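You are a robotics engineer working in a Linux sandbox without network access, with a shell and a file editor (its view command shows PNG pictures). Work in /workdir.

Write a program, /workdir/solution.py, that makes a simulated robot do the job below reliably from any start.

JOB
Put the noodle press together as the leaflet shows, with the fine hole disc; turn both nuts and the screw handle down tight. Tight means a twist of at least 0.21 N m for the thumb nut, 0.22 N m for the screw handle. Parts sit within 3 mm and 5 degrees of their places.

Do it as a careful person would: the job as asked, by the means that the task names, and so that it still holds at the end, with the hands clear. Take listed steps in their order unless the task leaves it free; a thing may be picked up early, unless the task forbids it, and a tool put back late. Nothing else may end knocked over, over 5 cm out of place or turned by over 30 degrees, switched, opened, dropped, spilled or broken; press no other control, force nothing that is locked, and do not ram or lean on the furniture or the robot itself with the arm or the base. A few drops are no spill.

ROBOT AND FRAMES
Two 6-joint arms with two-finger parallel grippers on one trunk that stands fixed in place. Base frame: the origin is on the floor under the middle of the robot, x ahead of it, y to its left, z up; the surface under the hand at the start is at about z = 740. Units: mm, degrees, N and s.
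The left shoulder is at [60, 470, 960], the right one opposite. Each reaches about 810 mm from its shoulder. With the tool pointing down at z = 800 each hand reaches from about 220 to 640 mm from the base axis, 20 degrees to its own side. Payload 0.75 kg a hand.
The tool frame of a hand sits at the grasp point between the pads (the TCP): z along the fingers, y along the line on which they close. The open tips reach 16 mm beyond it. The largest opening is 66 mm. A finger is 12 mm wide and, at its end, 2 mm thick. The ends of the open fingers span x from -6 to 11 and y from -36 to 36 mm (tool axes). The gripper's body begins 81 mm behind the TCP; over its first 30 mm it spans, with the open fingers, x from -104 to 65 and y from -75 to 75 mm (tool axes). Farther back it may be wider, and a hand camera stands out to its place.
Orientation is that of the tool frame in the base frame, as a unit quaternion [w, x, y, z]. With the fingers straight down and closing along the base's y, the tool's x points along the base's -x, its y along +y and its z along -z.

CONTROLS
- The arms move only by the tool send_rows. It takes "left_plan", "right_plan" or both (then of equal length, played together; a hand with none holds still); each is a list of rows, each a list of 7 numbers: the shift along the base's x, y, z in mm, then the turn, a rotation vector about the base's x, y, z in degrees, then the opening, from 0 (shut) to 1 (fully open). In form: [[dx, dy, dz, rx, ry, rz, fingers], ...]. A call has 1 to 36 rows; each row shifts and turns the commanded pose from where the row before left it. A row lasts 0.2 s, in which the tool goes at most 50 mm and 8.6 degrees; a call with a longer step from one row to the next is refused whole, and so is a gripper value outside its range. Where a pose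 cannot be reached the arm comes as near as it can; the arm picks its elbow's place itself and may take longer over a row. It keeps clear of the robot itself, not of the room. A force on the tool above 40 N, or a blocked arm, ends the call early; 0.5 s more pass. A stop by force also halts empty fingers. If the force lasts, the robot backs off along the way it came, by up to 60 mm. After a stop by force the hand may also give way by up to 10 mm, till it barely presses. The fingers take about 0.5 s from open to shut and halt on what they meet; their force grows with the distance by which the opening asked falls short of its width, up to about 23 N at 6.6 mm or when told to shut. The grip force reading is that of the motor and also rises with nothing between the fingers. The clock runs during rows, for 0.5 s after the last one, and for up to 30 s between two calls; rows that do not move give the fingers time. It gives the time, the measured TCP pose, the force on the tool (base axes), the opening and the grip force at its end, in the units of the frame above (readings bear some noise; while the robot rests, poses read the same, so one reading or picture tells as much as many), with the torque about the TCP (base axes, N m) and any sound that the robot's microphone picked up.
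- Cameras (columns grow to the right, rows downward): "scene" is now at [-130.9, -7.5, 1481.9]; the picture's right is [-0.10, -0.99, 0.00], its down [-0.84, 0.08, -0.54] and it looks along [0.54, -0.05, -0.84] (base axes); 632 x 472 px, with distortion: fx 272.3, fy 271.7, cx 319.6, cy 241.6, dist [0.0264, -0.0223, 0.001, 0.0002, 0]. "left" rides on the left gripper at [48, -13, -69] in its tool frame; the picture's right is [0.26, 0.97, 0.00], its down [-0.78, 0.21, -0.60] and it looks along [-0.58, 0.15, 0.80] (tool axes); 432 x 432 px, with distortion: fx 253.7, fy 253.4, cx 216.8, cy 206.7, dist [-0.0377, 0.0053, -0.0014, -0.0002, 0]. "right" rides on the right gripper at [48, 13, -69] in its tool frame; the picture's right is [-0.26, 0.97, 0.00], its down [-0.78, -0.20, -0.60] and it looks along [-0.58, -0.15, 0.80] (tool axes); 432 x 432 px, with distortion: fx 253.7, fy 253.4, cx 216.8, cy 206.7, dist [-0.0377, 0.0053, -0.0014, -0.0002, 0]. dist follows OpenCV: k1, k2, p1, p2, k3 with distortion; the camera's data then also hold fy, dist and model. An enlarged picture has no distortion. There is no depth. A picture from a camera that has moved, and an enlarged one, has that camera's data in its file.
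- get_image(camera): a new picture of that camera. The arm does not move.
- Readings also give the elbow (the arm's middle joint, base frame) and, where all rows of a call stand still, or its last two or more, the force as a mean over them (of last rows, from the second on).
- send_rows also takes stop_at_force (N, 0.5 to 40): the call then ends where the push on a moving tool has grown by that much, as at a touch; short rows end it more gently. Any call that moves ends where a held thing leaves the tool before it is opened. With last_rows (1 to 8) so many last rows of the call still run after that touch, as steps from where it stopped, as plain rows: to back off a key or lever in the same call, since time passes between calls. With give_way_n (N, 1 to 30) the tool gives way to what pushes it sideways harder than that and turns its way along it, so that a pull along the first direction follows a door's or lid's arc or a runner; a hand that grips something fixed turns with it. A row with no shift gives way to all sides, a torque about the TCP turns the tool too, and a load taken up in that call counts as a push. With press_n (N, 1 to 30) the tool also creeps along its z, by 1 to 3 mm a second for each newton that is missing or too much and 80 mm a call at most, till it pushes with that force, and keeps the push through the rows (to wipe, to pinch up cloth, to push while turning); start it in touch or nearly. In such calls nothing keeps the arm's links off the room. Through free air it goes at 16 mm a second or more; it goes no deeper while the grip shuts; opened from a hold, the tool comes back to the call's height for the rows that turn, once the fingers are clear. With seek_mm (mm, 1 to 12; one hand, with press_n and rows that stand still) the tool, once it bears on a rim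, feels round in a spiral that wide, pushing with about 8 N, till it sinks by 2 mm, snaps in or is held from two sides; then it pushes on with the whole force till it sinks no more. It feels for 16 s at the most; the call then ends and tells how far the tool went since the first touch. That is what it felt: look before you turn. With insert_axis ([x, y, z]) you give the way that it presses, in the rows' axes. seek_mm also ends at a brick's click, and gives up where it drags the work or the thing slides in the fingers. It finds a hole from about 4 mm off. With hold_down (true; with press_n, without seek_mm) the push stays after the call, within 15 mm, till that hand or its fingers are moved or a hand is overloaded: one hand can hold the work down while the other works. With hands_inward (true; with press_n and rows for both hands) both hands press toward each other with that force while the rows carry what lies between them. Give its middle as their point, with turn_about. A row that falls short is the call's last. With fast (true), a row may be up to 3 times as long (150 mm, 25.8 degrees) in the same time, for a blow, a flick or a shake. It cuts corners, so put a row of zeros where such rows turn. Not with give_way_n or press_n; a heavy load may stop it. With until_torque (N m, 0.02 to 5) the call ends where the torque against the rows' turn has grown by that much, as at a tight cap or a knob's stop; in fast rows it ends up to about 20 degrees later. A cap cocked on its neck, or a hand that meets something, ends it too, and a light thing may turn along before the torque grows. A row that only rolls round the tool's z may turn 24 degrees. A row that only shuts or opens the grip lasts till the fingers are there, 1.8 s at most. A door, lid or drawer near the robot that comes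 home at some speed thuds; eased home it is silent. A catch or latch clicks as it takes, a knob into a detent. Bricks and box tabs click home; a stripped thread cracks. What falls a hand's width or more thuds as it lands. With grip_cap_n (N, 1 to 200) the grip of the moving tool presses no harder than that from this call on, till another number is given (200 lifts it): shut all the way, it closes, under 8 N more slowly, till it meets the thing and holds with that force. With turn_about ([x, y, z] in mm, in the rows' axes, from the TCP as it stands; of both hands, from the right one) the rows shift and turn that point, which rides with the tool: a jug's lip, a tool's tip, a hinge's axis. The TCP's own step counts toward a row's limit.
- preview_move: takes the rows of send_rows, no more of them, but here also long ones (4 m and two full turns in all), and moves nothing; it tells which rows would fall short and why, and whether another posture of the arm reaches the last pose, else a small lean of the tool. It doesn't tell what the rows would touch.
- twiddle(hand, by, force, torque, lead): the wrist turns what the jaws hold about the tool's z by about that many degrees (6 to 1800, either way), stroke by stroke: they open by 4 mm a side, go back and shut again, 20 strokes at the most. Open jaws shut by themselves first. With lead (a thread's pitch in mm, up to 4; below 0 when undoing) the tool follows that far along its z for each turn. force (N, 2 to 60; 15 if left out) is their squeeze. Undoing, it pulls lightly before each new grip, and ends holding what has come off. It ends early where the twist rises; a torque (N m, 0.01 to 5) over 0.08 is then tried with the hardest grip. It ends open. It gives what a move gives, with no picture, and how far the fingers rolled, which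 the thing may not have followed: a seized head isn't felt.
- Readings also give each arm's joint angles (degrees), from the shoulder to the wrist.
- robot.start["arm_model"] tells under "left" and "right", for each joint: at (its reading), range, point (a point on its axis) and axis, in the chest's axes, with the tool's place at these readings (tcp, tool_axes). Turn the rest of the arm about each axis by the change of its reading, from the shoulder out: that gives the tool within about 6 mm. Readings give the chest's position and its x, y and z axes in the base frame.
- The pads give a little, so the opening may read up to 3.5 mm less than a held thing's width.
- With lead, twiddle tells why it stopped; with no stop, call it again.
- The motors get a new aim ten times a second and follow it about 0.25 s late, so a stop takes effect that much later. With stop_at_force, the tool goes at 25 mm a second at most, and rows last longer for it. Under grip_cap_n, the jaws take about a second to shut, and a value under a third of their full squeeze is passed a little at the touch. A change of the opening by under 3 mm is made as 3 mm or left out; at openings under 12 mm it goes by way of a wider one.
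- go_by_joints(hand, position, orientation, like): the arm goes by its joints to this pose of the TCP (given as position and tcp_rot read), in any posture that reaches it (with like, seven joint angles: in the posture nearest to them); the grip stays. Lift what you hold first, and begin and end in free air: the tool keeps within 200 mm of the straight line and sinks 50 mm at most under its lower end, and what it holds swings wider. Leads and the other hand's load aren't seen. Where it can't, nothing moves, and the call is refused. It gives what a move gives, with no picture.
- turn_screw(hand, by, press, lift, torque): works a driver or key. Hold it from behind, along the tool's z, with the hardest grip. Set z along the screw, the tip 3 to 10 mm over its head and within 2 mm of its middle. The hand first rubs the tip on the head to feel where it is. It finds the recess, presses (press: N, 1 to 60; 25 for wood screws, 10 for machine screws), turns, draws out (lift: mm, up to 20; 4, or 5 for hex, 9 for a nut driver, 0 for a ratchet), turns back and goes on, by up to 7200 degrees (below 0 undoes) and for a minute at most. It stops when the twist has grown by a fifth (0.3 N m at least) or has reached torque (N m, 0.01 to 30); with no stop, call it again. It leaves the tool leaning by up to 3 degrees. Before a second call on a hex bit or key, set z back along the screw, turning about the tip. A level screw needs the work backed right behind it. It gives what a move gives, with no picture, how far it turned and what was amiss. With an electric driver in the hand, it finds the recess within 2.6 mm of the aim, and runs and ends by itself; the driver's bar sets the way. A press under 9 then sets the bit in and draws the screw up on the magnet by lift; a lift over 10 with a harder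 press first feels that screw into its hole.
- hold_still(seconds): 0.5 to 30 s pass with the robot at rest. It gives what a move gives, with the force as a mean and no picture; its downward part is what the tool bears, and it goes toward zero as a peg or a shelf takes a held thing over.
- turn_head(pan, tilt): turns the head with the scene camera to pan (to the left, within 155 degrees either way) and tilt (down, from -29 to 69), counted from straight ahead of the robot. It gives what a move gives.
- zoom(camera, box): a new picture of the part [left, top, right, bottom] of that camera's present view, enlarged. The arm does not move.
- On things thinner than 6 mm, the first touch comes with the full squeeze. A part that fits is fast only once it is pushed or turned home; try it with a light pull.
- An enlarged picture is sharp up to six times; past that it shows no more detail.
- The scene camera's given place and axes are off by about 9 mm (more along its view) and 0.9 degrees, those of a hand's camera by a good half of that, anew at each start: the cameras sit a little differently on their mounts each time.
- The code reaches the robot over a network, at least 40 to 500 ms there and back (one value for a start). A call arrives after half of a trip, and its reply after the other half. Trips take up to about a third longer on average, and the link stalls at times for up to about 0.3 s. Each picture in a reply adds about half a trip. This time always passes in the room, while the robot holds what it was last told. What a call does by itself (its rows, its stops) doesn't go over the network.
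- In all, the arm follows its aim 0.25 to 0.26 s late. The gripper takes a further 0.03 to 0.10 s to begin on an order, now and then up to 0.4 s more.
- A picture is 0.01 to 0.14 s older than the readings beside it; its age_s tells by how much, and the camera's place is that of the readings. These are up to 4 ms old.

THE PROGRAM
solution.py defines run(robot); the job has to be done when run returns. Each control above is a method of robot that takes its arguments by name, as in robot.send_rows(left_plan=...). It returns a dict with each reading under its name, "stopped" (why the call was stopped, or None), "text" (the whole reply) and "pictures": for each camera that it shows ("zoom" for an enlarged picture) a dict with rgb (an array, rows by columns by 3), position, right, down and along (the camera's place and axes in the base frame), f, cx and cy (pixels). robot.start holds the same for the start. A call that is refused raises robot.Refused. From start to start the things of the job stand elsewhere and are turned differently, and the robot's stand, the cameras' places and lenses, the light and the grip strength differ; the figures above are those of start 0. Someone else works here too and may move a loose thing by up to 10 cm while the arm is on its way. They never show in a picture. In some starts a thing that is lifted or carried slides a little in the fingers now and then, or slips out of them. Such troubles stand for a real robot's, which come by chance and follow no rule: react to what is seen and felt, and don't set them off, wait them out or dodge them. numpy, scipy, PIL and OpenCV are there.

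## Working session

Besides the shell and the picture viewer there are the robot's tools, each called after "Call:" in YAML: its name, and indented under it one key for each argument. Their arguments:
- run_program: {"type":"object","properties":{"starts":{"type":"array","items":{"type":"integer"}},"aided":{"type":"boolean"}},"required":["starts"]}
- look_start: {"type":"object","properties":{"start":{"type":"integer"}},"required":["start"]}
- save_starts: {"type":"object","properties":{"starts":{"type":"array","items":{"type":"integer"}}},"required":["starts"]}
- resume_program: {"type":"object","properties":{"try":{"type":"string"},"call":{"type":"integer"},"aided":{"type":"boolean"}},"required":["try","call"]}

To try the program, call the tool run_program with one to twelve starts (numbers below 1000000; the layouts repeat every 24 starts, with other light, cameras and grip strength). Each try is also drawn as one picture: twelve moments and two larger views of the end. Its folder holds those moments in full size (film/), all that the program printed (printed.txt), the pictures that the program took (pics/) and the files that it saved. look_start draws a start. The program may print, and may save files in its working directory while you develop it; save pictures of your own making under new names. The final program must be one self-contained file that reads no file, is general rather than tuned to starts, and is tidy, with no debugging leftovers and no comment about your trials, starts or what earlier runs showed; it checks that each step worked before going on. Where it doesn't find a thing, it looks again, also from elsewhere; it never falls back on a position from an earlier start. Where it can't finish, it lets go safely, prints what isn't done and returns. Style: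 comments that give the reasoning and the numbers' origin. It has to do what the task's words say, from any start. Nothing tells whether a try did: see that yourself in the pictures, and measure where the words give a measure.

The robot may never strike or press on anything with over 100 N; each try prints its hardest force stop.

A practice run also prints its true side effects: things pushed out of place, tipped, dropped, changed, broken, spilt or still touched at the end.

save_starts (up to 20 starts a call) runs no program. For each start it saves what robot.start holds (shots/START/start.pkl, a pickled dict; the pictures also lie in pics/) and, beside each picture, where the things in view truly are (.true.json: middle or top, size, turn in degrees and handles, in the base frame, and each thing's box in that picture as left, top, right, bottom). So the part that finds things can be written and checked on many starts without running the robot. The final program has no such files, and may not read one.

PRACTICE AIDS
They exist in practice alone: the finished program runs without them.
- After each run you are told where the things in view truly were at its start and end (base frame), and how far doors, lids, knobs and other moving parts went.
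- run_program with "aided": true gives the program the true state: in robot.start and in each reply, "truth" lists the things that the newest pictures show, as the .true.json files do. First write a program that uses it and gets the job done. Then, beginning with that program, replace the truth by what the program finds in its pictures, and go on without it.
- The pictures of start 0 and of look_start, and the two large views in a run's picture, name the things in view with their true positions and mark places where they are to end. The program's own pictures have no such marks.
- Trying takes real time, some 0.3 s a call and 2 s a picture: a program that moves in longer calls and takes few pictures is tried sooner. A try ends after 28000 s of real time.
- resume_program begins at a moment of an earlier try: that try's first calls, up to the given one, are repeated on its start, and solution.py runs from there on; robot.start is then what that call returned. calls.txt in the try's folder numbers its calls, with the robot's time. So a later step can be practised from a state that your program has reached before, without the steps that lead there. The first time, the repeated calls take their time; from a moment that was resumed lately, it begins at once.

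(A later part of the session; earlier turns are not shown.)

```bash
cd /workdir; cat src/40_fit.py src/50_kin.py src/55_belief.py src/60_room.py
```

```text
# ---------------------------------------------------------------- fitting shapes to pictures

def camera_pose(picture):
    axes = np.array([picture["right"], picture["down"], picture["along"]], float).T
    return pose(picture["position"], Rotation.from_matrix(axes).as_matrix())


class View:
    """One picture and the camera that took it."""

    def __init__(self, picture, camera):
        self.rgb = np.ascontiguousarray(picture["rgb"])
        self.f, self.cx, self.cy = picture["f"], picture["cx"], picture["cy"]
        self.camera, self.place = camera, camera.place
        self.height, self.width = self.rgb.shape[:2]
        # The root lifts the contrast in the dark green parts to that of the bright ones.
        self.tone = cv2.GaussianBlur(np.sqrt(self.rgb.astype(np.float32) + 6), (0, 0), 0.7)
        self._maps = {}

    @property
    def eye(self):
        return self.place[:3, 3]

    def local(self, points):
        return (np.asarray(points, float) - self.eye) @ self.place[:3, :3]

    def project(self, points):
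        local = self.local(points)
        return local[..., :2] / np.maximum(local[..., 2:], 1.0) * self.f + (self.cx, self.cy)

    def rates(self, points, about):
        """How the points' pixels change with a shift, and with a turn about the given point (n x 2 x 6)."""
        local = self.local(points)
        flat = np.concatenate([np.tile(np.eye(2), (len(local), 1, 1)), -(local[:, :2] / local[:, 2:])[..., None]], 2)
        shift = flat @ self.place[:3, :3].T * (self.f / local[:, 2])[:, None, None]
        return np.concatenate([shift, np.radians(np.cross((points - about)[:, None], shift))], 2)

    def scale(self, point):
        """Pixels to a millimetre at that point."""
        return self.f / max(self.local(point)[2], 1.0)

    def inside(self, pixel, margin=3):
        return ((pixel > margin) & (pixel < (self.width - 1 - margin, self.height - 1 - margin))).all(-1)

    def sample(self, pixel, image=None):
        pixel = np.asarray(pixel, np.float32)
        flat = pixel.reshape(len(pixel), -1, 2)
        out = cv2.remap(self.tone if image is None else image, flat, None, cv2.INTER_LINEAR,
                        borderMode=cv2.BORDER_REPLICATE)
        return out.reshape(*pixel.shape[:-1], -1)

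    def edge_maps(self, shrink):
        """Edge strength (0 to 255) for eight directions, in a picture shrunk by that factor."""
        if shrink not in self._maps:
            xx = xy = yy = 0
            for channel in range(3):
                small = cv2.resize(self.tone[..., channel], None, fx=1 / shrink, fy=1 / shrink,
                                   interpolation=cv2.INTER_AREA)
                gx, gy = (cv2.Sobel(small, cv2.CV_32F, *d, ksize=3, scale=1 / 8) for d in ((1, 0), (0, 1)))
                xx, xy, yy = xx + gx * gx, xy + gx * gy, yy + gy * gy
            strength, angle = np.sqrt(xx + yy), np.arctan2(2 * xy, xx - yy)
            del small, gx, gy, xx, xy, yy
            # What stands out from its surroundings counts: soft shadows and busy print do not.
            strength /= strength + 0.12 + cv2.GaussianBlur(strength, (0, 0), 3)
            maps = self._maps[shrink] = np.empty((8, *angle.shape), np.uint8)
            for k in range(8):
                sharp = strength * np.clip(np.cos(angle - np.float32(k * np.pi / 4)), 0, 1) ** 2
                maps[k] = cv2.GaussianBlur(cv2.dilate(sharp, np.ones((3, 3))) + sharp, (0, 0), 0.6) * 127.5
        return self._maps[shrink]

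    def edge_window(self, shrink, low, high):
        """The part of the edge maps between these corners, scaled to 1, with faint edges beyond the picture."""
        maps = self.edge_maps(shrink)
        (left, top), (right, bottom) = np.clip([low, high], 0, maps.shape[:0:-1])
        border = (0, 0), (top - low[1], high[1] - bottom), (left - low[0], high[0] - right)
        return np.pad(maps[:, top:bottom, left:right] / np.float32(255), border, constant_values=0.12)


def hidden(points, eye, blockers):
    """Which points lie behind any of the blockers, each a shape and its pose."""
    out = np.zeros(len(points), bool)
    rays = unit(points - eye)
    for shape, place in blockers:
        centre = apply(place, shape.middle) - eye
        near = ~out & (np.linalg.norm(np.cross(rays, centre), axis=1) < shape.size / 2 + 30)
        if near.any():
            back = inv(place)
            out[near] = shape.hides(apply(back, points[near]), apply(back, eye))
    return out


class Trace:
    """The samples of a shape that one view shows at a pose."""

    def __init__(self, view, shape, place, blockers=(), spacing=4.0, most=500, whole=False):
        self.view, self.shape = view, shape
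        eye = apply(inv(place), view.eye)
        points, weight, out = shape.edges(eye)
        world = apply(place, points)
        which = np.flatnonzero((weight > 0) & (view.local(world)[:, 2] > 20)
                               & (whole | view.inside(view.project(world))))
        stride = max(1.0, spacing / (shape.step * view.scale(apply(place, shape.middle))), len(which) / most / 1.5)
        which = which[np.arange(0, len(which) - 0.5, stride).astype(int)]
        lifted = points[which] + 0.35 * out[which]
        seen = ~shape.hides(lifted, eye)
        seen[seen] = ~hidden(apply(place, lifted[seen]), view.eye, blockers)
        self.which, self.weight = which[seen], weight[which[seen]]
        self.points = points[self.which]

    def __len__(self):
        return len(self.which)

    def pixels(self, place):
        """Pixel, unit normal and pixels a millimetre along the edge, for each sample."""
        pixel = self.view.project(apply(place, self.points))
        along = self.view.project(apply(place, self.points + 0.1 * self.shape.tangent[self.which])) - pixel
        return pixel, unit(along)[:, ::-1] * (1, -1), np.linalg.norm(along, axis=1) * 10

    def directions(self, place):
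        """Which of the eight edge maps each sample belongs to."""
        normal = self.pixels(place)[1]
        return np.round(np.arctan2(normal[:, 1], normal[:, 0]) * 8 / np.pi).astype(int) % 8

    def search(self, place, reach):
        """Keeps, for each sample, the four strongest edges within reach pixels across it."""
        self.start, self.normal, density = self.pixels(place)
        across = np.arange(-reach - 2, reach + 2.1, 0.5)
        length = np.maximum(3.0, self.shape.smear[self.which] * density)
        along = self.normal[:, ::-1] * (1, -1) * length[:, None]
        spots = (self.start[:, None, None] + across[None, :, None, None] * self.normal[:, None, None]
                 + np.linspace(-0.4, 0.4, 5)[None, None, :, None] * along[:, None, None])
        profile = self.view.sample(spots).mean(2)
        slope = np.linalg.norm(profile[:, 3:] - profile[:, :-3], axis=2) / 1.5
        left, mid, right = slope[:, :-2], slope[:, 1:-1], slope[:, 2:]
        peak = np.where((mid > left) & (mid >= right), mid, 0)
        best = np.argsort(-peak, axis=1)[:, :4]
        left, mid, right, peak = (np.take_along_axis(v, best, 1) for v in (left, mid, right, peak))
        self.offset = across[best + 1] + 0.75 + 0.25 * (left - right) / np.minimum(left - 2 * mid + right, -1e-6)
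        # A slope of 0.15 a pixel is about twice the grain; the floor under a peak takes soft shading out.
        peak = np.maximum(peak - np.quantile(slope, 0.3, axis=1)[:, None], 0)
        self.strength = peak ** 2 / (peak ** 2 + 0.15 ** 2) * (0.35 + 0.65 * peak / (peak.max(1, keepdims=True) + 1e-6))

    def misfit(self, place, spread):
        """Distance to the likeliest edge, its weight, and how the distance changes with the pose."""
        world = apply(place, self.points)
        moved = ((self.view.project(world) - self.start) * self.normal).sum(1)
        distance = self.offset - moved[:, None]
        likely = self.strength / (1 + (distance / spread) ** 2) ** 2
        best = likely.argmax(1)[:, None]
        distance, likely = (np.take_along_axis(v, best, 1)[:, 0] for v in (distance, likely))
        return distance, likely, (self.normal[:, None] @ self.view.rates(world, place[:3, 3]))[:, 0]


class Fit:
    """A fitted pose and its covariance. score is the share of the expected edges that were found, count
    their number, and surprise the squared distance from where it was expected, in standard deviations."""

    def __init__(self, place, spread, score=0.0, count=0, surprise=0.0):
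        self.place, self.spread, self.score, self.count, self.surprise = place, spread, score, count, surprise

    @property
    def merit(self):
        return self.score * self.count / (self.count + 8) - 0.003 * self.surprise


def refine(view, shape, place, prior, spread, blockers, reach):
    """Moves a shape from place till its edges lie on the picture's, held to prior by the covariance spread."""
    stiffness = np.linalg.inv(spread)
    for reach in [r for r in (14, 9, 5, 3) if r <= reach] + [2, 2]:
        trace = Trace(view, shape, place, blockers)
        if len(trace) < 6:
            return Fit(prior, spread)
        trace.search(place, reach)
        for width in np.geomspace(0.8 * reach, max(0.8, reach / 3), 4):
            distance, likely, rates = trace.misfit(place, width)
            # Neighbouring samples share their errors, so each counts as good to two pixels only.
            weight = trace.weight * likely / max(2.0, width) ** 2
            info = stiffness + rates.T @ (rates * weight[:, None])
            place = nudged(place, np.linalg.solve(info, stiffness @ gap(place, prior) + rates.T @ (weight * distance)))
    away = gap(prior, place)
    score = np.average(np.minimum(1, 2 * likely), weights=trace.weight)
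    return Fit(place, np.linalg.inv(info), score, len(trace), away @ stiffness @ away)


def slide(view, shape, place, blockers, reach):
    """Slides the shape's edges over the picture by up to reach pixels; gives the best scores and shifts."""
    shrink = int(np.clip(round(shape.size * view.scale(apply(place, shape.middle)) / 130), 1, 3))
    trace = Trace(view, shape, place, blockers, spacing=3 * shrink, most=160)
    if len(trace) < 6:
        return []
    span = int(min(reach, view.width / 2) / shrink) + 1
    spots = ((trace.pixels(place)[0] + 0.5) / shrink).astype(int)
    maps = view.edge_window(shrink, spots.min(0) - span, spots.max(0) + span + 1)
    total = np.zeros((2 * span + 1,) * 2, np.float32)
    for (u, v), direction, weight in zip(spots - spots.min(0), trace.directions(place), trace.weight / trace.weight.sum()):
        total += weight * maps[direction, v:v + 2 * span + 1, u:u + 2 * span + 1]
    peaks = sorted(np.argwhere(total == cv2.dilate(total, np.ones((5, 5)))), key=lambda p: -total[p[0], p[1]])
    return [(total[v, u], (np.array([u, v]) - span) * shrink) for v, u in peaks[:4]]


def locate(view, shape, prior, spread, blockers):
    """The best fit of a shape that is expected at prior, with that covariance."""
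    trace = Trace(view, shape, prior, blockers, most=60)
    if len(trace) < 6:
        return Fit(prior, spread)
    rates = view.rates(apply(prior, trace.points), prior[:3, 3])
    mean, root = rates.mean(0), np.linalg.cholesky(spread)
    scatter = mean @ spread @ mean.T + np.eye(2)
    gain = spread @ mean.T @ np.linalg.inv(scatter)
    # Sliding covers the shift in the picture; the greatest change of the outline beyond that needs its own starts.
    _, bends, ways = np.linalg.svd((rates - mean).reshape(-1, 6) @ root / np.sqrt(len(rates)), full_matrices=False)
    starts = []
    for times in (0, -1.6, 1.6) if bends[0] > 3 else (0,):
        place = nudged(prior, times * root @ ways[0])
        for score, shift in slide(view, shape, place, blockers, 4 * np.sqrt(np.trace(scatter)) + 2):
            unlikely = shift @ np.linalg.solve(scatter, shift) + times ** 2
            starts.append((score - 0.002 * unlikely, nudged(place, gain @ shift)))
    starts.sort(key=lambda start: -start[0])
    fits = [refine(view, shape, place, prior, spread, blockers, 5 + 2 * bends[0])
            for place in [prior] + [place for _, place in starts[:3]]]
    return max(fits, key=lambda fit: fit.merit)


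# ---------------------------------------------------------------- kinematics

class Linkage:
    """Closed-form kinematics of one arm. The left arm mirrors the right; its three roll angles are negated."""

    def __init__(self, start, hand):
        model = start["arm_model"][hand]
        points = np.array(model["point"], float)
        self.mirror = np.array([1, 1, 1, 1, 1, 1] if hand == "right" else [-1, 1, 1, -1, 1, -1], float)
        self.shoulder = points[1] + start["chest position"]
        upper = points[3] - points[1]
        self.upper, self.fore = norm(upper), norm(points[5] - points[3])
        self.tool = norm(model["tcp"] - points[5])
        self.crank = np.degrees(np.arctan2(norm(upper[:2]), upper[2])) - model["at"][1]
        self.limits = np.delete(np.array(model["range"], float), 2, 0)

    def chain(self, q):
        """Elbow, wrist and tool pose."""
        waist = rot((0, 0, q[0]))
        elbow = self.shoulder + waist @ rot((0, q[1] + self.crank, 0)) @ UP * self.upper
        turn = waist @ rot((0, q[1] + q[2], 0))
        wrist = elbow + turn[:, 2] * self.fore
        turn = turn @ rot((0, 0, q[3])) @ rot((0, q[4], 0)) @ rot((0, 0, q[5]))
        return elbow, wrist, pose(wrist + turn[:, 2] * self.tool, turn)

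    def forward(self, q):
        return self.chain(q)[2]

    def inverse(self, tool, near=None):
        """The elbow-up joint angles, with the wrist bent forward; None where the arm is too short."""
        x, y, z = tool[:3, 3] - tool[:3, 2] * self.tool - self.shoulder
        out, span = np.hypot(x, y), np.sqrt(x * x + y * y + z * z)
        bend = (span ** 2 - self.upper ** 2 - self.fore ** 2) / (2 * self.upper * self.fore)
        if abs(bend) > 1:
            return None
        bend = np.arccos(bend)
        lean = np.arctan2(out, z) - np.arctan2(self.fore * np.sin(bend), self.upper + self.fore * np.cos(bend))
        q = np.degrees([np.arctan2(y, x), lean, bend, 0, 0, 0]) + (0, -self.crank, self.crank, 0, 0, 0)
        rest = (rot((0, 0, q[0])) @ rot((0, q[1] + q[2], 0))).T @ tool[:3, :3]
        q[3:] = np.degrees([np.arctan2(rest[1, 2], rest[0, 2]), np.arccos(np.clip(rest[2, 2], -1, 1)),
                            np.arctan2(rest[2, 1], -rest[2, 0])])
        if near is not None:
            q[5] = near[5] + wrap(q[5] - near[5])
        return q


# ---------------------------------------------------------------- what is believed, and how surely

class Belief:
    """One Kalman filter over the poses of all things, the cameras' mounts and the arms' errors.

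    The readings are some degrees off, so only pictures tie a hand to a part. Every fit of a shape in a picture
    measures the pose between a camera and a thing, and corrects all that has a share in that pose.
    """

    def __init__(self):
        self.nodes, self.spread = [], np.zeros((0, 0))

    def add(self, node, size):
        self.nodes.append(node)
        self.spread = np.pad(self.spread, (0, size))
        return slice(len(self.spread) - size, len(self.spread))

    def rates(self, node, point):
        """How a node's pose, taken about that point, changes with the whole state."""
        out = np.zeros((6, len(self.spread)))
        while node is not None:
            out[:, node.slots] = lever(point - node.place[:3, 3]) @ node.rates()
            node = node.parent
        return out

    def between(self, node, other):
        """The same for the pose of one node as seen from another, and the covariance of that pose."""
        point = node.place[:3, 3]
        rates = self.rates(node, point) - self.rates(other, point)
        return rates, rates @ self.spread @ rates.T

    def expect(self, node, camera):
        """As between, plus what a fit errs by of itself: 0.1 % of the distance, and 0.3 % along the sight line."""
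        rates, spread = self.between(node, camera)
        sight = node.place[:3, 3] - camera.place[:3, 3]
        spread += np.diag(np.square([0.001 * norm(sight)] * 3 + [0.05] * 3))
        spread[:3, :3] += np.outer(sight, sight) * 0.003 ** 2
        return rates, spread

    def take(self, node, camera, fit):
        rates, spread = self.expect(node, camera)
        gain = self.spread @ rates.T @ np.linalg.inv(spread)
        change = gain @ gap(node.place, fit.place)
        self.spread -= gain @ (spread - fit.spread) @ gain.T
        self.spread = (self.spread + self.spread.T) / 2
        for each in self.nodes:
            each.correct(change[each.slots])


class Node:
    """A pose that is being estimated, relative to its parent (None for the room)."""

    def __init__(self, belief, parent, place, sigma):
        self.belief, self.slots = belief, belief.add(self, len(sigma))
        self.put(parent, place, sigma)

    @property
    def place(self):
        return self.local if self.parent is None else self.parent.place @ self.local

    def rates(self):
        return np.eye(6) if self.parent is None else both_turned(self.parent.place)

    def correct(self, by):
        self.local = nudged(self.local, by)

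    def put(self, parent, place, sigma, about=None):
        """Starts afresh at this pose in the room, from now on going with that parent."""
        self.parent, self.local = parent, place if parent is None else inv(parent.place) @ place
        self.belief.spread[self.slots] = self.belief.spread[:, self.slots] = 0
        self.loosen(sigma, about)

    def loosen(self, sigma, about=None):
        """Allows for a move of that size, along and round the axes of about (by default upright, at the node)."""
        about = pose(self.place[:3, 3]) if about is None else about
        rates = self.rates().T @ lever(self.place[:3, 3] - about[:3, 3]) @ both_turned(about)
        self.belief.spread[self.slots, self.slots] += rates @ np.diag(np.square(sigma)) @ rates.T


def flat(shift, turn=0.0):
    """The spread of something that stands on a level top."""
    return [shift, shift, 0.1, 0.1, 0.1, turn]


class Thing(Node):
    """raised is the height of what it was laid out on; refuted lists places where a near look did not find it."""

    def __init__(self, belief, kind, name=None, raised=0.0):
        self.kind, self.shape, self.name = kind, kind.shape, name or kind.name
        self.raised, self.refuted, self.moved = raised, [], False
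        super().__init__(belief, None, pose(), np.zeros(6))

    @property
    def root(self):
        """The lowest thing of the stack that this one belongs to."""
        return self.parent.root if isinstance(self.parent, Thing) else self

    @property
    def outline(self):
        return apply(self.place, self.kind.balls[:, :3])

    @property
    def middle(self):
        return apply(self.place, self.shape.middle)


class Camera(Node):
    def __init__(self, rig, name, arm, sigma):
        self.rig, self.name, self.arm = rig, name, arm
        picture = rig.last["pictures"][name]
        self.told, self.count = camera_pose(picture), 1
        if arm:
            self.told = inv(arm.read) @ self.told
        super().__init__(rig.belief, arm, arm.place @ self.told if arm else self.told, sigma)
        self.whole = View(picture, self)
        self.size = np.array([self.whole.width, self.whole.height], float)

    def sees(self, points, tool=None):
        """The points' pixels, and which of them are in the picture (with the tool there, if given)."""
        self.whole.place = self.place if tool is None else tool @ self.local
        pixel = self.whole.project(points)
        return pixel, self.whole.inside(pixel, 6) & (self.whole.local(points)[:, 2] > 30)

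    def enlarge(self, low, high):
        picture = self.rig.ask("zoom", camera=self.name, box=[float(v) for v in (*low, *high)])["pictures"]["zoom"]
        if self.arm:
            # The arm creeps, and the picture tells the reading of its own moment, more finely than a call does.
            # The mount that ties the two is the mean over all pictures.
            self.count += 1
            self.told = nudged(self.told, gap(self.told, inv(self.arm.called) @ camera_pose(picture)) / self.count)
            self.arm.note(camera_pose(picture) @ inv(self.told))
        return picture

    def shoot(self, points=None, margin=0.0):
        """A picture, enlarged (which also undistorts it) to show the points with so many mm round them."""
        middle = half = self.size / 2
        if points is not None:
            pixel, shown = self.sees(points)
            if shown.any():
                border = margin * self.whole.scale(points[shown].mean(0)) + 5
                low, high = (pixel.min(0) - border).clip(0, self.size), (pixel.max(0) + border).clip(0, self.size)
                half = half * np.clip(((high - low) / self.size).max(), 1 / 6, 1)  # sharp up to six times
                middle = ((low + high) / 2).clip(half, self.size - half)
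        return View(self.enlarge(middle - half, middle + half), self)

    def panorama(self, points, times=4.5):
        """One large picture of the points, blended from overlapping enlargements."""
        pixel = self.sees(points)[0]
        low, high = pixel.min(0).clip(0, self.size), pixel.max(0).clip(0, self.size)
        tile = self.size / times
        f, centre = self.whole.f * times, ((self.whole.cx, self.whole.cy) - low) * times
        size = tuple(int(v) for v in (high - low) * times)
        ramps = [np.minimum(np.arange(n), np.arange(n)[::-1]).clip(0, 40) for n in self.size[::-1]]
        feather = np.outer(*ramps).astype(np.float32)[..., None]
        total = np.zeros((*size[::-1], 4), np.float32)
        for corner in itertools.product(*(np.linspace(a, b - t, int((b - a - t) / (0.85 * t)) + 2)
                                          for a, b, t in zip(low, high, tile))):
            picture = self.enlarge(corner, corner + tile)
            scale = f / picture["f"]
            move = np.c_[np.eye(2) * scale, centre - scale * np.array([picture["cx"], picture["cy"]])]
            left, top = move[:, 2].clip(0).astype(int)
            part = total[top:top + len(feather) + 20, left:left + len(feather[0]) + 20]
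            move[:, 2] -= left, top
            part += cv2.warpAffine(np.dstack([picture["rgb"] * feather, feather]), move, part.shape[1::-1])
        total[..., :3] /= np.maximum(total[..., 3:], 1e-3)
        return View(dict(rgb=total[..., :3].astype(np.uint8), f=f, cx=centre[0], cy=centre[1]), self)


# ---------------------------------------------------------------- keeping clear

def moved_balls(place, balls):
    return np.c_[apply(place, balls[:, :3]), balls[:, 3]]


PLATFORM = slab((-300, -700, 780), (195, 700, 838))  # what the arms are bolted to


class Obstacles:
    """The table, the robot's platform, the bulk of some things, and some balls (the other arm)."""

    def __init__(self, things, balls=None):
        blocks = [(place @ pose(block[:3]), block[3:]) for kind, place in things for block in kind.bulk]
        blocks.append((pose(PLATFORM[:3]), PLATFORM[3:]))
        back = np.array([inv(place) for place, _ in blocks]).reshape(-1, 4, 4)
        self.turns, self.shifts = back[:, :3, :3], back[:, :3, 3]
        self.sizes = np.array([size for _, size in blocks]).reshape(-1, 5)
        self.centres = np.array([place[:3, 3] for place, _ in blocks]).reshape(-1, 3)
        self.radii = np.hypot(np.hypot(*self.sizes[:, :2].T) + self.sizes[:, 3], self.sizes[:, 2])
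        self.balls = balls

    def room(self, balls, table=True, enough=40.0):
        """The least gap between the balls and any obstacle, up to enough."""
        points, radius = balls[:, :3], balls[:, 3]
        least = min(enough, (points[:, 2] - radius).min() - TABLE) if table else enough
        low, high = (points - radius[:, None]).min(0), (points + radius[:, None]).max(0)
        near = np.linalg.norm(self.centres - self.centres.clip(low, high), axis=1) < self.radii + enough
        if near.any():
            hx, hy, hz, r, wall = self.sizes[near].T[:, :, None]
            x, y, z = np.abs(self.turns[near] @ points.T + self.shifts[near][:, :, None]).transpose(1, 0, 2)
            x, y, z = x - hx, y - hy, z - hz
            out = np.hypot(x.clip(0), y.clip(0)) + np.minimum(np.maximum(x, y), 0) - r
            out = np.maximum(out, -out - wall)
            distance = np.hypot(out.clip(0), z.clip(0)) + np.minimum(np.maximum(out, z), 0)
            least = min(least, (distance - radius).min())
        if self.balls is not None:
            other = self.balls[:, :3]
            other = self.balls[np.linalg.norm(other - other.clip(low, high), axis=1) < self.balls[:, 3] + enough]
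            if len(other):
                least = min(least, (cdist(points, other[:, :3]) - radius[:, None] - other[:, 3]).min())
        return float(least)
```

```bash
cd /workdir; cat src/70_arm.py src/75_find.py
```

```text
# ---------------------------------------------------------------- moving one arm

class Trouble(Exception):
    """A step did not work as it should."""


class WrongDisc(Trouble):
    """Seen from near, the disc is not the one with the fine holes."""


# Joint ranges, less a margin for the friction: a command out of reach would be cut short without notice.
LOW, HIGH = np.array([-120, -60, 28, -120, 8, -170.0]), np.array([120, 70, 165, 120, 122, 170.0])
PARK = np.array([0, -25, 105, 0, 100, 0.0])  # high at its own side, out of the scene camera's way
JOINT_ERROR = [1.0, 0.6, 0.8, 2.5, 1.7, 1.5]  # standard deviation of true angle less reading
STRAY = np.array([1.5, 1.5, 1.5, 0.3, 0.3, 0.3])  # the rest of the error, which changes over some 60 degrees of travel
RUN_UP = np.array([0.45, 0.68, 0.6, 0.68, 0.75, 1.2])  # the last stretch of a fine move: 3 to 5 mm for each joint


def spare(q):
    """How far the joints are from the ends of their ranges."""
    return np.minimum(q - LOW, HIGH - q).min()


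class Arm(Node):
    """Where the hand truly is, and how to get it somewhere in spite of the joints' friction.

    Friction acts like play: a joint moves only while its command is a whole band ahead of it. goal is where
    the joints are meant to be and pull is how far the command is ahead of that, in bands.
    """

    def __init__(self, rig, hand):
        self.rig, self.hand, self.link = rig, hand, Linkage(rig.last, hand)
        self.belief, self.parent, self.slots = rig.belief, None, rig.belief.add(self, 15)
        self.belief.spread[self.slots, self.slots] = np.diag(np.square([*JOINT_ERROR, 1.5, 1.5, 1.5, *STRAY]))
        self.errors = np.zeros(15)  # of six joints, of the shoulder's place, and the stray part
        self.q = self.joints
        self.update()
        self.goal, self.pull = self.q, np.zeros(6)
        self.order, self.load, self.held = WIDEST, None, None  # the opening asked for; what it carries, and by which grip
        self.shunned = np.zeros((0, 6))  # joint angles at which something went wrong
        self.camera = Camera(rig, hand, self, [3.5] * 3 + [0.35] * 3)

    # ---- where it is

    def reading(self, name):
        return self.rig.last[f"{self.hand}_{name}"]

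    @property
    def joints(self):
        return np.delete(self.reading("joint angles"), 2) * self.link.mirror

    @property
    def twist(self):
        """The torque against turning clockwise, with the wrist's own friction in it."""
        return -self.read[:3, 2] @ self.reading("torque")

    @property
    def opening(self):
        return round(max(self.reading("opening"), 0) * 2) / 2

    @property
    def hold(self):
        """Its grip, as the load was last seen to lie in it."""
        return self.held._replace(hold=inv(self.load.local))

    def update(self):
        self.called = pose(self.reading("position"), Rotation.from_quat(np.roll(self.reading("tcp_rot"), -1)).as_matrix())
        self.note(self.called)

    def note(self, read):
        # The pose is given more finely than the joint angles are.
        q = self.link.inverse(read, self.joints)
        q = self.joints if q is None else q
        keep = np.exp(-max(norm((q - self.q) * (1, 1, 1, 1, 1, 0.3)) - 0.15, 0) / 60)
        stray = slice(self.slots.stop - 6, self.slots.stop)
        self.belief.spread[stray] *= keep
        self.belief.spread[:, stray] *= keep
        self.belief.spread[stray, stray] += np.diag(STRAY ** 2) * (1 - keep ** 2)
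        self.errors[9:] *= keep
        self.read, self.q = read, q
        self.correct(0)

    def correct(self, by):
        self.errors += by
        self.local = self.at(self.q)

    def rates(self):
        joints = [gap(self.local, self.at(self.q + step)) * 100 for step in np.eye(6) / 100]
        return np.c_[np.transpose(joints), np.eye(6, 3), np.eye(6)]

    @property
    def _rest(self):
        return self.errors[9:] + np.r_[self.errors[6:9], 0, 0, 0]

    def at(self, q):
        """The true pose of the tool at these readings."""
        return nudged(self.link.forward(q + self.errors[:6]), self._rest)

    def solve(self, tool, near=None):
        """The readings at which the tool truly has this pose; None if they are out of range."""
        q = self.link.inverse(nudged(tool, -self._rest), near)
        return q - self.errors[:6] if q is not None and spare(q - self.errors[:6]) > 0 else None

    def reach(self, tool, near=None):
        q = self.solve(tool, near)
        if q is None:
            raise Trouble(f"the {self.hand} hand cannot reach that far")
        return q

    def balls(self, q=None, opening=None):
        """Balls that fill the fingers, and those that fill the rest of the hand and the forearm."""
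        elbow, wrist, tool = self.link.chain((self.q if q is None else q) + self.errors[:6])
        tool = nudged(tool, self._rest)
        fingers, body = hand_balls(self.hand, self.opening if opening is None else opening)
        forearm = np.c_[np.linspace(elbow, wrist, 7), np.full(7, 40)]
        return moved_balls(tool, fingers), np.r_[moved_balls(tool, body), forearm]

    def strain(self, tools, obstacles, opening=WIDEST, least=3.0, load=None):
        """How awkward it is for the hand to go through these poses, with a load of that kind; infinite if it cannot."""
        joints = [self.solve(tool) for tool in tools]
        if any(q is None for q in joints) or np.ptp(joints, axis=0).max() > 60:
            return np.inf
        # The bar weighs 6 N, nearly the payload, so the elbow stays more bent under it.
        play, room = spare(np.array(joints) - (0, 0, 18 * (load is BAR), 0, 0, 0)), np.inf
        for q in joints[::-1]:
            fingers, body = self.balls(q, opening)
            # The bulky part of the hand is known less well than the fingers, and swings wider.
            room = min(room, obstacles.room(fingers, table=False), obstacles.room(body) - 5)
            if room < least or play < 2.5:
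                return np.inf
        mishaps = (cdist(self.shunned, joints, "chebyshev").min(1) < 12).sum()
        return 4 / (room + 1 - least) ** 0.7 + 6 / play + abs(joints[0][3]) / 80 + abs(joints[0][5]) / 500 + mishaps ** 2

    # ---- moving

    def _send(self, rows, **options):
        """Plays the rows; gives the reason for a stop, if there was one."""
        for first in range(0, len(rows), 36):
            plan = [[*map(float, row), self.order / WIDEST] for row in rows[first:first + 36]]
            stopped = self.rig.call("send_rows", **{self.hand + "_plan": plan}, **options)["stopped"]
            if stopped:
                self.forget_command()
                if "held thing left" in stopped:
                    if self.load:
                        self.rig.forget(self.load)
                    raise Trouble("a thing slipped out of the fingers")
                return stopped
        return None

    def slack(self, q):
        """How far each joint sags, and half its play. At the shoulder both grow with the load, so with the reach."""
        _, wrist, tool = self.link.chain(q)
        load = norm((wrist + 90 * tool[:3, 2] - self.link.shoulder)[:2]) / 500
        return (np.array([0, 1.45 * load + 0.15, 0.25, 0, -0.08, 0]),
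                np.array([0.14, 0.77 * load + 0.45, 0.43, 0.16, 0.18, 0.14]))

    def command(self, q):
        sag, band = self.slack(q)
        return self.link.forward(q - sag + self.pull * band)

    def forget_command(self):
        """For when the robot has set the command to the measured pose."""
        sag, band = self.slack(self.q)
        self.goal, self.pull = self.q, (sag / band).clip(-1, 1)

    def follow(self, path, learn=1.0, **options):
        """Takes the joints along the path, a row for each point. Of what they then still lack, the share learn
        is put down to the command, so that the next move makes up for it; in touch with something that is 0."""
        aim, mark, rows = self.command(self.goal), self.goal, []
        for q in path:
            moves = abs(q - mark) > 0.06
            self.pull, mark = np.where(moves, np.sign(q - mark), self.pull), np.where(moves, q, mark)
            step, aim = gap(aim, self.command(q)), self.command(q)
            # The force is reckoned from the joints' torques. The straighter the arm, the more of it their drag
            # and a load make, till a brisk move is stopped as if it had met something.
            longest = np.interp(q[2] - 20 * bool(self.load), (30, 75), (8, 49))
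            count = int(max(norm(step[:3]) / longest, norm(step[3:]) / (23.5 if options.get("fast") else 8.5))) + 1
            rows += [step / count] * count
        idle = abs(np.diff([self.goal, *path], axis=0)).sum(0) < 0.15
        self.goal = path[-1]
        stopped = self._send(rows + [np.zeros(6)], **options)
        if stopped and "torque grew" not in stopped:
            raise Trouble(f"the {self.hand} hand met something")
        if not stopped:
            lack = learn * (self.goal - self.q)
            self.goal, self.pull = self.goal - lack, (self.pull + idle * lack / self.slack(self.q)[1]).clip(-1, 1)
        return stopped

    def eased(self, stops, pace=36.0):
        """A path through these joint angles that starts and ends gently, at most pace mm a row."""
        stops = np.array(stops)
        lengths = [max(norm(gap(self.at(a), self.at(b))[:3]) / pace, abs(b - a).max() / (pace / 5), 1e-6)
                   for a, b in zip(stops, stops[1:])]
        marks = np.r_[0, np.cumsum(lengths)]
        count = int(marks[-1]) + 3
        speed = np.minimum(np.minimum(np.arange(count), np.arange(count)[::-1]) + 0.7, 3)
        along = np.cumsum(speed) / speed.sum() * marks[-1]
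        return np.transpose([np.interp(along, marks, column) for column in stops.T])

    def line(self, tool, pace):
        """The joint angles along the straight line from where the hand is meant to be to this pose."""
        start, path = self.at(self.goal), [self.goal]
        way = gap(start, tool)
        count = int(max(norm(way[:3]), 3 * norm(way[3:])) / pace) + 1
        for k in range(count):
            path.append(self.reach(nudged(start, way * (k + 1) / count), path[-1]))
        return path[1:]

    def glide(self, tool, pace=8.0, learn=1.0, **options):
        return self.follow(self.line(tool, pace), learn, **options)

    def settle(self, tool, onward=-10 * UP, within=0.7):
        """Comes to rest at a pose nearby, each joint arriving the way that it has to go on: then the friction
        is the same each time, and the stroke onward runs straight."""
        q = self.reach(tool, self.goal)
        stroke = (self.reach(shifted(tool, onward), q) - q) / norm(onward)
        back = RUN_UP * np.where(abs(stroke) > 0.006, np.sign(stroke), (-1, 1, 1, 1, -1, -1)) + 3 * stroke
        # Slowing down keeps the joints from overshooting. The motors ignore a change of aim under some 0.4 mm or
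        # degrees, so the wrist wiggles to make the last, short steps count.
        run_up = [q - share * back + (0, 0, 0, 0, 0, wiggle)
                  for share, wiggle in zip((1, 1, 0.8, 0.55, 0.33, 0.17, 0.06, 0), (1.3, 0) * 4)]
        # Each try lands about half a millimetre off by chance, so what is learnt is the mean over the tries.
        for tries in range(9):
            self.follow([*self.eased([self.goal, run_up[0]], 15)[1:], *run_up], max(1 / (tries + 1), 0.3))
            if norm(gap(self.place, tool) * (1, 1, 0.4, 0.7, 0.7, 0.4)) < within * (1 + tries / 8):
                break

    def push(self, tool, pace=3.0):
        """Goes for a pose that may lie beyond a touch; gives the shift that the hand is then short of it."""
        self.glide(tool, pace, learn=0)
        return gap(self.place, tool)[:3]

    def relax(self):
        """Takes the command back to where the hand is, so that it presses on nothing."""
        step, self.goal = gap(self.command(self.goal), self.command(self.q)), self.q
        self._send([step / 4] * 4)

    def rest(self):
        """Takes the command to the middle of the joints' play, where they do not creep."""
        aim, self.pull = self.command(self.goal), np.zeros(6)
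        self._send([gap(aim, self.command(self.goal)) / 2] * 2)

    def roll(self, to, fast=False, **options):
        """Turns the wrist alone, to that angle."""
        count = int(abs(to - self.goal[5]) / (23 if fast else 8.3)) + 1
        return self.follow(np.linspace(self.goal, [*self.goal[:5], to], count + 1)[1:], fast=fast, **options)

    def grip(self, opening):
        if opening != self.order:
            self.order = opening
            self._send([np.zeros(6)] * 2)
# ---------------------------------------------------------------- finding things anywhere on the table

ZONE = np.array([[220, -640], [760, 640]])  # the part of the table that the arms can work on


def colours(view):
    """Masks for the parts' colours, judged against the table's white in the same picture."""
    smooth = cv2.blur(view.rgb, (3, 3))
    pixel = view.project(grid(np.arange(340, 620, 12), np.arange(-600, 600, 12), [TABLE]))
    pixel = pixel[view.inside(pixel)]
    table = view.sample(pixel, smooth) if len(pixel) > 50 else smooth[::9, ::9].reshape(-1, 3)
    white = table[table.sum(1) >= np.quantile(table.sum(1), 0.6)].mean(0).astype(np.float32) + 2
    red, green, blue = ((smooth[..., k] + np.float32(2)) / white[k] for k in range(3))
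    # Red and blue over green are about 0.7 and 0.8 for the paint, 1.4 and 0.3 for brass and wood,
    # and 1.8 and 0.7 for the handle.
    masks = {"green": red < 0.88 * green, "brass": (blue < 0.58 * green) & (red > 1.05 * green),
             "red": (red > 1.4 * green) & (blue > 0.45 * green)}
    return {**masks, "grey": ~(masks["green"] | masks["brass"] | masks["red"])}


def near_edge(view):
    """The x at which the white top begins."""
    xs = np.arange(ZONE[0, 0], 450, 3.0)
    blue = view.sample(view.project(grid(xs, np.arange(-450, 451, 30), [TABLE])).reshape(len(xs), -1, 2))[..., 2]
    level = np.quantile(blue, 0.6, axis=1)
    return xs[np.argmax(level > 0.85 * level.max())]


def colour_share(view, masks, kind, place, offsets=np.zeros((1, 3))):
    """The share of a kind's spots that show their colour (for its worst colour), at each shifted place."""
    shares = []
    for colour, spots in kind.spots.items():
        u, v = view.project(apply(place, spots) + offsets[:, None]).astype(int).transpose(2, 0, 1)
        inside = (u >= 0) & (u < view.width) & (v >= 0) & (v < view.height)
        shares.append((masks[colour][v * inside, u * inside] & inside).mean(1))
    return np.min(shares, 0)


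def scan(view, masks, kind, lies, ground, blockers, zone):
    """Tries a kind at every place in the zone, in each of these lies; gives the likely poses, the best first.
    ground tells the height of what it would lie on."""
    cell = 0.2 * (view.eye[2] - TABLE) + 20
    found = []
    for x, y in itertools.product(*(np.arange(a + cell / 2, b + cell / 2, cell) for a, b in zone.T)):
        centre = np.array([x, y, TABLE])
        if view.local(centre)[2] < 60 or not view.inside(view.project(centre), -cell * view.scale(centre) / 2):
            continue
        # Coarse enough that the thing spans some 60 pixels; steps of two of those, or 6 degrees, still hit its edges.
        shrink = int(np.clip(round(min(kind.shape.size, 260) * view.scale(centre) / 60), 1, 6))
        steps = np.arange(-cell / 2, cell / 2, 2 * shrink / view.scale(centre))
        offsets = grid(steps, steps, [0])
        offsets[:, 2] = ground(centre + offsets)
        for lie in lies:
            place = shifted(lie, centre)
            share = colour_share(view, masks, kind, place, offsets)
            some, share = offsets[share > 0.45], share[share > 0.45]
            if not len(some):
                continue
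            place, some = shifted(place, some.mean(0)), some - some.mean(0)
            trace = Trace(view, kind.shape, place, spacing=2 * shrink, most=60, whole=True)
            maps = view.edge_maps(shrink)
            u, v = ((view.project(apply(place, trace.points) + some[:, None]) + 0.5) / shrink).astype(int).transpose(2, 0, 1)
            edges = maps[trace.directions(place), v.clip(0, maps.shape[1] - 1), u.clip(0, maps.shape[2] - 1)]
            score = edges @ trace.weight / trace.weight.sum() * (1 + share)
            for _ in range(2):
                best = score.argmax()
                found.append((score[best], shifted(place, some[best])))
                score[np.linalg.norm(some - some[best], axis=1) < 25] = 0
    places = []
    for _, place in sorted(found, key=lambda item: -item[0]):
        if all(norm(gap(place, other) * (1, 1, 1, 0.2, 0.2, 0.2)) > 15 for other in places):
            spots = apply(place, np.vstack(list(kind.spots.values())))
            if hidden(spots, view.eye, blockers).mean() < 0.6:
                places.append(place)
                if len(places) == 8:
                    break
    return places


FEW_HOLES = 13  # the fine disc has 37, of which fingers and glare may hide half; the other has one star


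def hole_count(view, disc):
    """How many dark holes a disc shows within its plain rim."""
    steps = np.arange(-24, 24, 0.25)
    face = view.sample(view.project(apply(disc.place, grid(steps, steps, [3]))).reshape(len(steps), -1, 2))
    face = face[..., 0] - face[..., 2]  # brass is far more red than blue; what shows through a hole is not
    # Holes of about 3 mm stand out as dips between blurs of 0.7 and 2 mm.
    dips = cv2.GaussianBlur(face, (0, 0), 8) - cv2.GaussianBlur(face, (0, 0), 3)
    radius = np.hypot(*np.meshgrid(steps, steps))
    deepest = (dips == cv2.dilate(dips, np.ones((13, 13)))) & (radius < 20)
    return int((dips[deepest] > 0.35 * dips[deepest].max()).sum())
```

```bash
cd /workdir; cat src/80_rig.py
```

```text
# ---------------------------------------------------------------- the robot and what it knows of the table

class Rig:
    def __init__(self, robot):
        self.robot, self.last = robot, robot.start
        self.belief, self.things = Belief(), []
        self.ghosts = []  # kinds and last poses of things that went missing since the table was last looked over
        self.near = ZONE[0, 0]  # how near to the robot the table is known to reach
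        self.arms = [Arm(self, "left"), Arm(self, "right")]
        self.head = Camera(self, "scene", None, [9.0] * 3 + [0.9] * 3)

    def ask(self, name, **arguments):
        try:
            return getattr(self.robot, name)(**arguments)
        except self.robot.Refused as refusal:
            raise Trouble(f"the robot refused {name}: {refusal}") from refusal

    def call(self, name, **arguments):
        self.last = self.ask(name, **arguments)
        for arm in self.arms:
            arm.update()
        return self.last

    def other(self, arm):
        return self.arms[arm is self.arms[0]]

    # ---- looking

    def blockers(self, view, but=None):
        out = [(thing.shape, thing.place) for thing in self.things if thing is not but]
        for arm in self.arms:
            if arm is not but:
                out.append((jaws(arm.opening), arm.place))
            if arm is not view.camera.arm:
                out.append((Balls(arm.balls()[1]), np.eye(4)))
        return out

    def shown(self, view, thing):
        """How many samples of a thing that picture would show, were it where it is thought to be."""
        return len(Trace(view, thing.shape, thing.place, self.blockers(view, thing)))

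    def fitted(self, view, node, start):
        view.place = view.camera.place
        shape = jaws(node.opening) if node in self.arms else node.shape
        spread, blockers = self.belief.expect(node, view.camera)[1], self.blockers(view, node)
        if start is not None:
            return refine(view, shape, start, node.place, spread, blockers, 5)
        fit = locate(view, shape, node.place, spread, blockers)
        if fit.score < 0.7:
            # The belief may be surer than it should be: a far better fit at three times the doubt overrules it.
            free = locate(view, shape, node.place, 9 * spread, blockers)
            if free.merit > max(fit.merit + 0.1, 0.5):
                return free
        return fit

    def observe(self, view, node, least=0.45, start=None):
        """Fits a thing, or an arm's own fingers, to a picture and learns from the fit if it is a good one.
        Given a start, the fit is sought only there."""
        fit = self.fitted(view, node, start)
        good = fit.score > least and fit.count >= 12 and fit.surprise < 45
        if good:
            self.belief.take(node, view.camera, fit)
            view.place = view.camera.place
        return good

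    def picture(self, camera, *things, points=None):
        """A picture of these things (or of those points), wide enough for the doubt about where they are."""
        doubt = max(np.sqrt(np.trace(self.belief.between(thing, camera)[1][:3, :3])) for thing in things)
        return camera.shoot(np.vstack([thing.outline for thing in things]) if points is None else points, 5 + 2 * doubt)

    def look(self, camera, *things, points=None):
        """Gives those of the things that one new picture shows."""
        view = self.picture(camera, *things, points=points)
        return [thing for thing in things if self.observe(view, thing)]

    def confirm(self, camera, thing):
        """Makes sure that a loose thing is still about where it was. One that has gone is forgotten."""
        was = thing.outline
        thing.loosen(flat(0.7, 0.5))
        view = self.picture(camera, thing)
        if self.observe(view, thing):
            return
        if self.shown(view, thing) < 25:
            self.look(self.head, thing)
            return
        # It may have been nudged, or else it may lean on something.
        for doubt in (flat(10, 8), [0, 0, 6, 7, 7, 0]):
            thing.loosen(doubt)
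            if self.observe(self.picture(camera, thing), thing, least=0.6):
                if cdist(thing.outline, was).min(1).max() < 8:
                    return
                break
        else:
            thing.refuted.append(thing.middle)
            self.forget(thing)
        raise Trouble(f"the {thing.name} is not where it was")

    def forget(self, thing):
        """Has a thing searched for anew, along with what it bears."""
        gone = [other for other in self.things if thing in (other, other.root)]
        self.things = [other for other in self.things if other not in gone]
        self.ghosts += [(other.kind, other.place) for other in gone if other.parent not in self.arms]
        thing.put(None, thing.place, np.zeros(6))
        thing.raised, thing.moved = 0.0, True
        for arm in self.arms:
            arm.load = None if arm.load is thing else arm.load

    def ground(self, points, stands=True):
        """How high over the table a thing would lie at each of these points."""
        out = np.zeros(len(points))
        for thing in self.things:
            x, y, _ = abs(apply(inv(thing.place), points)).T
            if thing.kind is FRAME:
                out[(x < 95) & (y < 65)] = BASE_TOP
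            elif thing.kind is STAND and stands:
                out[np.hypot(x, y) < 18] = STAND_TOP
        return out

    def candidates(self, view, masks, thing, lies, zone):
        """The merit and the pose of each place at which a picture may show the thing, in one of these lies."""
        def ground(points):
            return np.maximum(thing.raised, self.ground(points) * (kind is not FRAME))

        kind, blockers = thing.kind, self.blockers(view, thing)
        doubt = np.diag(np.square([5, 5, 0.012 * (view.eye[2] - TABLE), 1, 1, 4]))
        taken = Obstacles([(other.kind, other.place) for other in self.things
                           if other.root is not thing and other.kind is not LEAFLET])
        for place in scan(view, masks, kind, lies, ground, blockers, zone):
            fit = locate(view, kind.shape, place, doubt, blockers)
            shown = fit.count / max(len(Trace(view, kind.shape, fit.place, spacing=4.0, whole=True)), 1)
            merit = fit.merit * min(1, 0.35 + shown, 0.4 + colour_share(view, masks, kind, fit.place)[0])
            # The fit may float a little along the line of sight; the thing itself lies on the ground.
            lying = nudged(place, gap(place, fit.place) * (0, 0, 0, 0, 0, 1))
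            middle, height = apply(fit.place, kind.shape.middle), apply(lying, kind.shape.middle)
            middle += (middle - view.eye) * (height[2] - middle[2]) / (middle[2] - view.eye[2])
            lying = shifted(lying, middle - height)
            # Its middle is in no other thing, though its rim may seem to be, if it leans on one.
            free = taken.room(moved_balls(lying, np.r_[kind.balls, [[*kind.shape.middle, 8]]]), table=False) > -8
            if free and (view.camera.arm or all(norm(middle - point) > 12 for point in thing.refuted)):
                yield merit, lying

    def discover(self, view, things, zone=ZONE):
        """Searches a picture for things whose places are unknown or in doubt, and takes in those that it finds."""
        masks = colours(view) if things else None
        for thing in things:
            kind, known = thing.kind, thing in self.things
            found = list(self.candidates(view, masks, thing, kind.lies, zone))
            if thing.moved and kind.fallen:
                found += self.candidates(view, masks, thing, kind.fallen, zone)
            merit, best = max(found, key=rating, default=(0, None))
            # True fits score 0.5 to 0.95. It takes more to move a known thing than to find a missing one.
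            if merit < 0.45 + 0.1 * known or known and norm(apply(best, kind.shape.middle) - thing.middle) < 8:
                continue
            # Of the turns that look alike, the one nearest to its last keeps what it bears on the right side.
            turn = yaw_of(thing.place) - yaw_of(best)
            thing.put(None, best @ spun(turn - wrap(turn, kind.period or 360)), flat(25, 8))
            self.things += [node for node in self.belief.nodes
                            if isinstance(node, Thing) and node.root is thing and node not in self.things]
            self.observe(view, thing, start=thing.place)

    # ---- keeping clear

    def layout(self, but=()):
        return [(thing.kind, thing.place) for thing in self.things if thing not in but] + self.ghosts

    def obstacles(self, arm):
        return Obstacles(self.layout(but=[arm.load]), np.vstack(self.other(arm).balls()))

    def swept(self, arm, q):
        """Balls for the arm at these joint angles, with what it carries."""
        balls = list(arm.balls(q))
        if arm.load:
            balls.append(moved_balls(arm.at(q) @ arm.load.local, arm.load.kind.balls))
        return np.vstack(balls)

    def free_way(self, arm, q):
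        """A path by the joints, as low as 20 mm of room on the way allows (less where it starts and ends)."""
        def ladder(q):
            """Ever higher poses over this one: straight up while that is in reach, then by the shoulder."""
            rungs = [q]
            for _ in range(6):
                top = rungs[-1]
                higher = arm.solve(shifted(arm.at(top), 55 * UP), top)
                if higher is None:
                    by = np.clip(top[1] + 35, 0, 9)
                    higher = top + (0, -by, 0, 0, np.clip(HIGH[4] - 3 - top[4], 0, by), 0)
                rungs.append(higher)
            return rungs

        def clear(q, margin):
            tip = arm.at(q)[:3, 3]
            need = min(margin, *(room - 1.5 + margin * norm(tip - place) / 130 for room, place in ends))
            return obstacles.room(self.swept(arm, q)) > need

        obstacles = self.obstacles(arm)
        ends = [(obstacles.room(self.swept(arm, end)), arm.at(end)[:3, 3]) for end in (arm.goal, q)]
        up, down = ladder(arm.goal), ladder(q)
        # While something is missing it may be anywhere, so the hand first rises over the tallest of the things.
        lowest = sum(arm.at(rung)[2, 3] < TABLE + 300 for rung in up[:-1]) if self.ghosts else 0
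        for margin in (20, 10, 4):
            for first, last in sorted(itertools.product(range(lowest, 7), range(7)), key=sum):
                stops = up[:first + 1] + down[last::-1]
                if all(clear(point, margin) for point in arm.eased(stops, 14)):
                    return arm.eased(stops, margin + 8 if arm.load else margin + 18)
        return None

    def back_out(self, arm):
        """Takes a hand that cannot rise to where it can: straight back or sideways, whichever has the most room."""
        def room(way):
            shifts = [way * k / 8 for k in range(1, 9)] + [way + 30 * UP, way + 60 * UP]
            joints = [arm.solve(shifted(tool, by), arm.goal) for by in shifts]
            return sum(-99 if q is None else -np.exp(-obstacles.room(self.swept(arm, q)) / 4) for q in joints)

        tool, obstacles = arm.at(arm.goal), self.obstacles(arm)
        ways = [length * way for length in (45, 90) for way in (-tool[:3, 2], UP, *unit(ring_of(1, 0.1, 12)))]
        arm.glide(shifted(tool, max(ways, key=room)), 6)

    def travel(self, arm, q):
        path = self.free_way(arm, q)
        if path is None:
            self.back_out(arm)
            path = self.free_way(arm, q)
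        if path is None:
            raise Trouble(f"there is no free way for the {arm.hand} hand")
        arm.follow(path)

    def park(self, arm):
        if abs(arm.goal - PARK).max() > 8:
            self.travel(arm, PARK)

    # ---- choosing poses

    def vantage(self, arm, points, distance, rolls=range(-150, 151, 30), but=None):
        """Joint angles at which the hand's camera has the best sight of the points, past the open fingers.
        Where tall things leave no room at that distance, it looks from farther off or more from the side."""
        obstacles, best, point = self.obstacles(arm), (np.inf, None), points.mean(0)
        blockers = [(thing.shape, thing.place) for thing in self.things if thing is not but]
        for times, aside, tilt, roll in itertools.product((1, 1.3, 1.65), (0, -35, 35), (0, 15, 30, 45), rolls):
            cost = 4 * (times - 1) + abs(aside) / 50 + tilt / 30
            if cost < best[0] and (tilt or not aside):
                turn = rot((0, 0, bearing(point - arm.link.shoulder) + aside)) @ rot((0, 180 - tilt, 0)) @ rot((0, 0, roll))
                tool = pose(point - turn @ apply(arm.camera.local, unit((0, -0.22, 1)) * distance * times), turn)
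                cost += arm.strain([tool], obstacles, least=25)
                if cost < best[0]:
                    cost += 5 * hidden(points, (tool @ arm.camera.local)[:3, 3], blockers).mean()
                    best = min(best, (cost, arm.solve(tool)), key=rating)
        return best[1]
```

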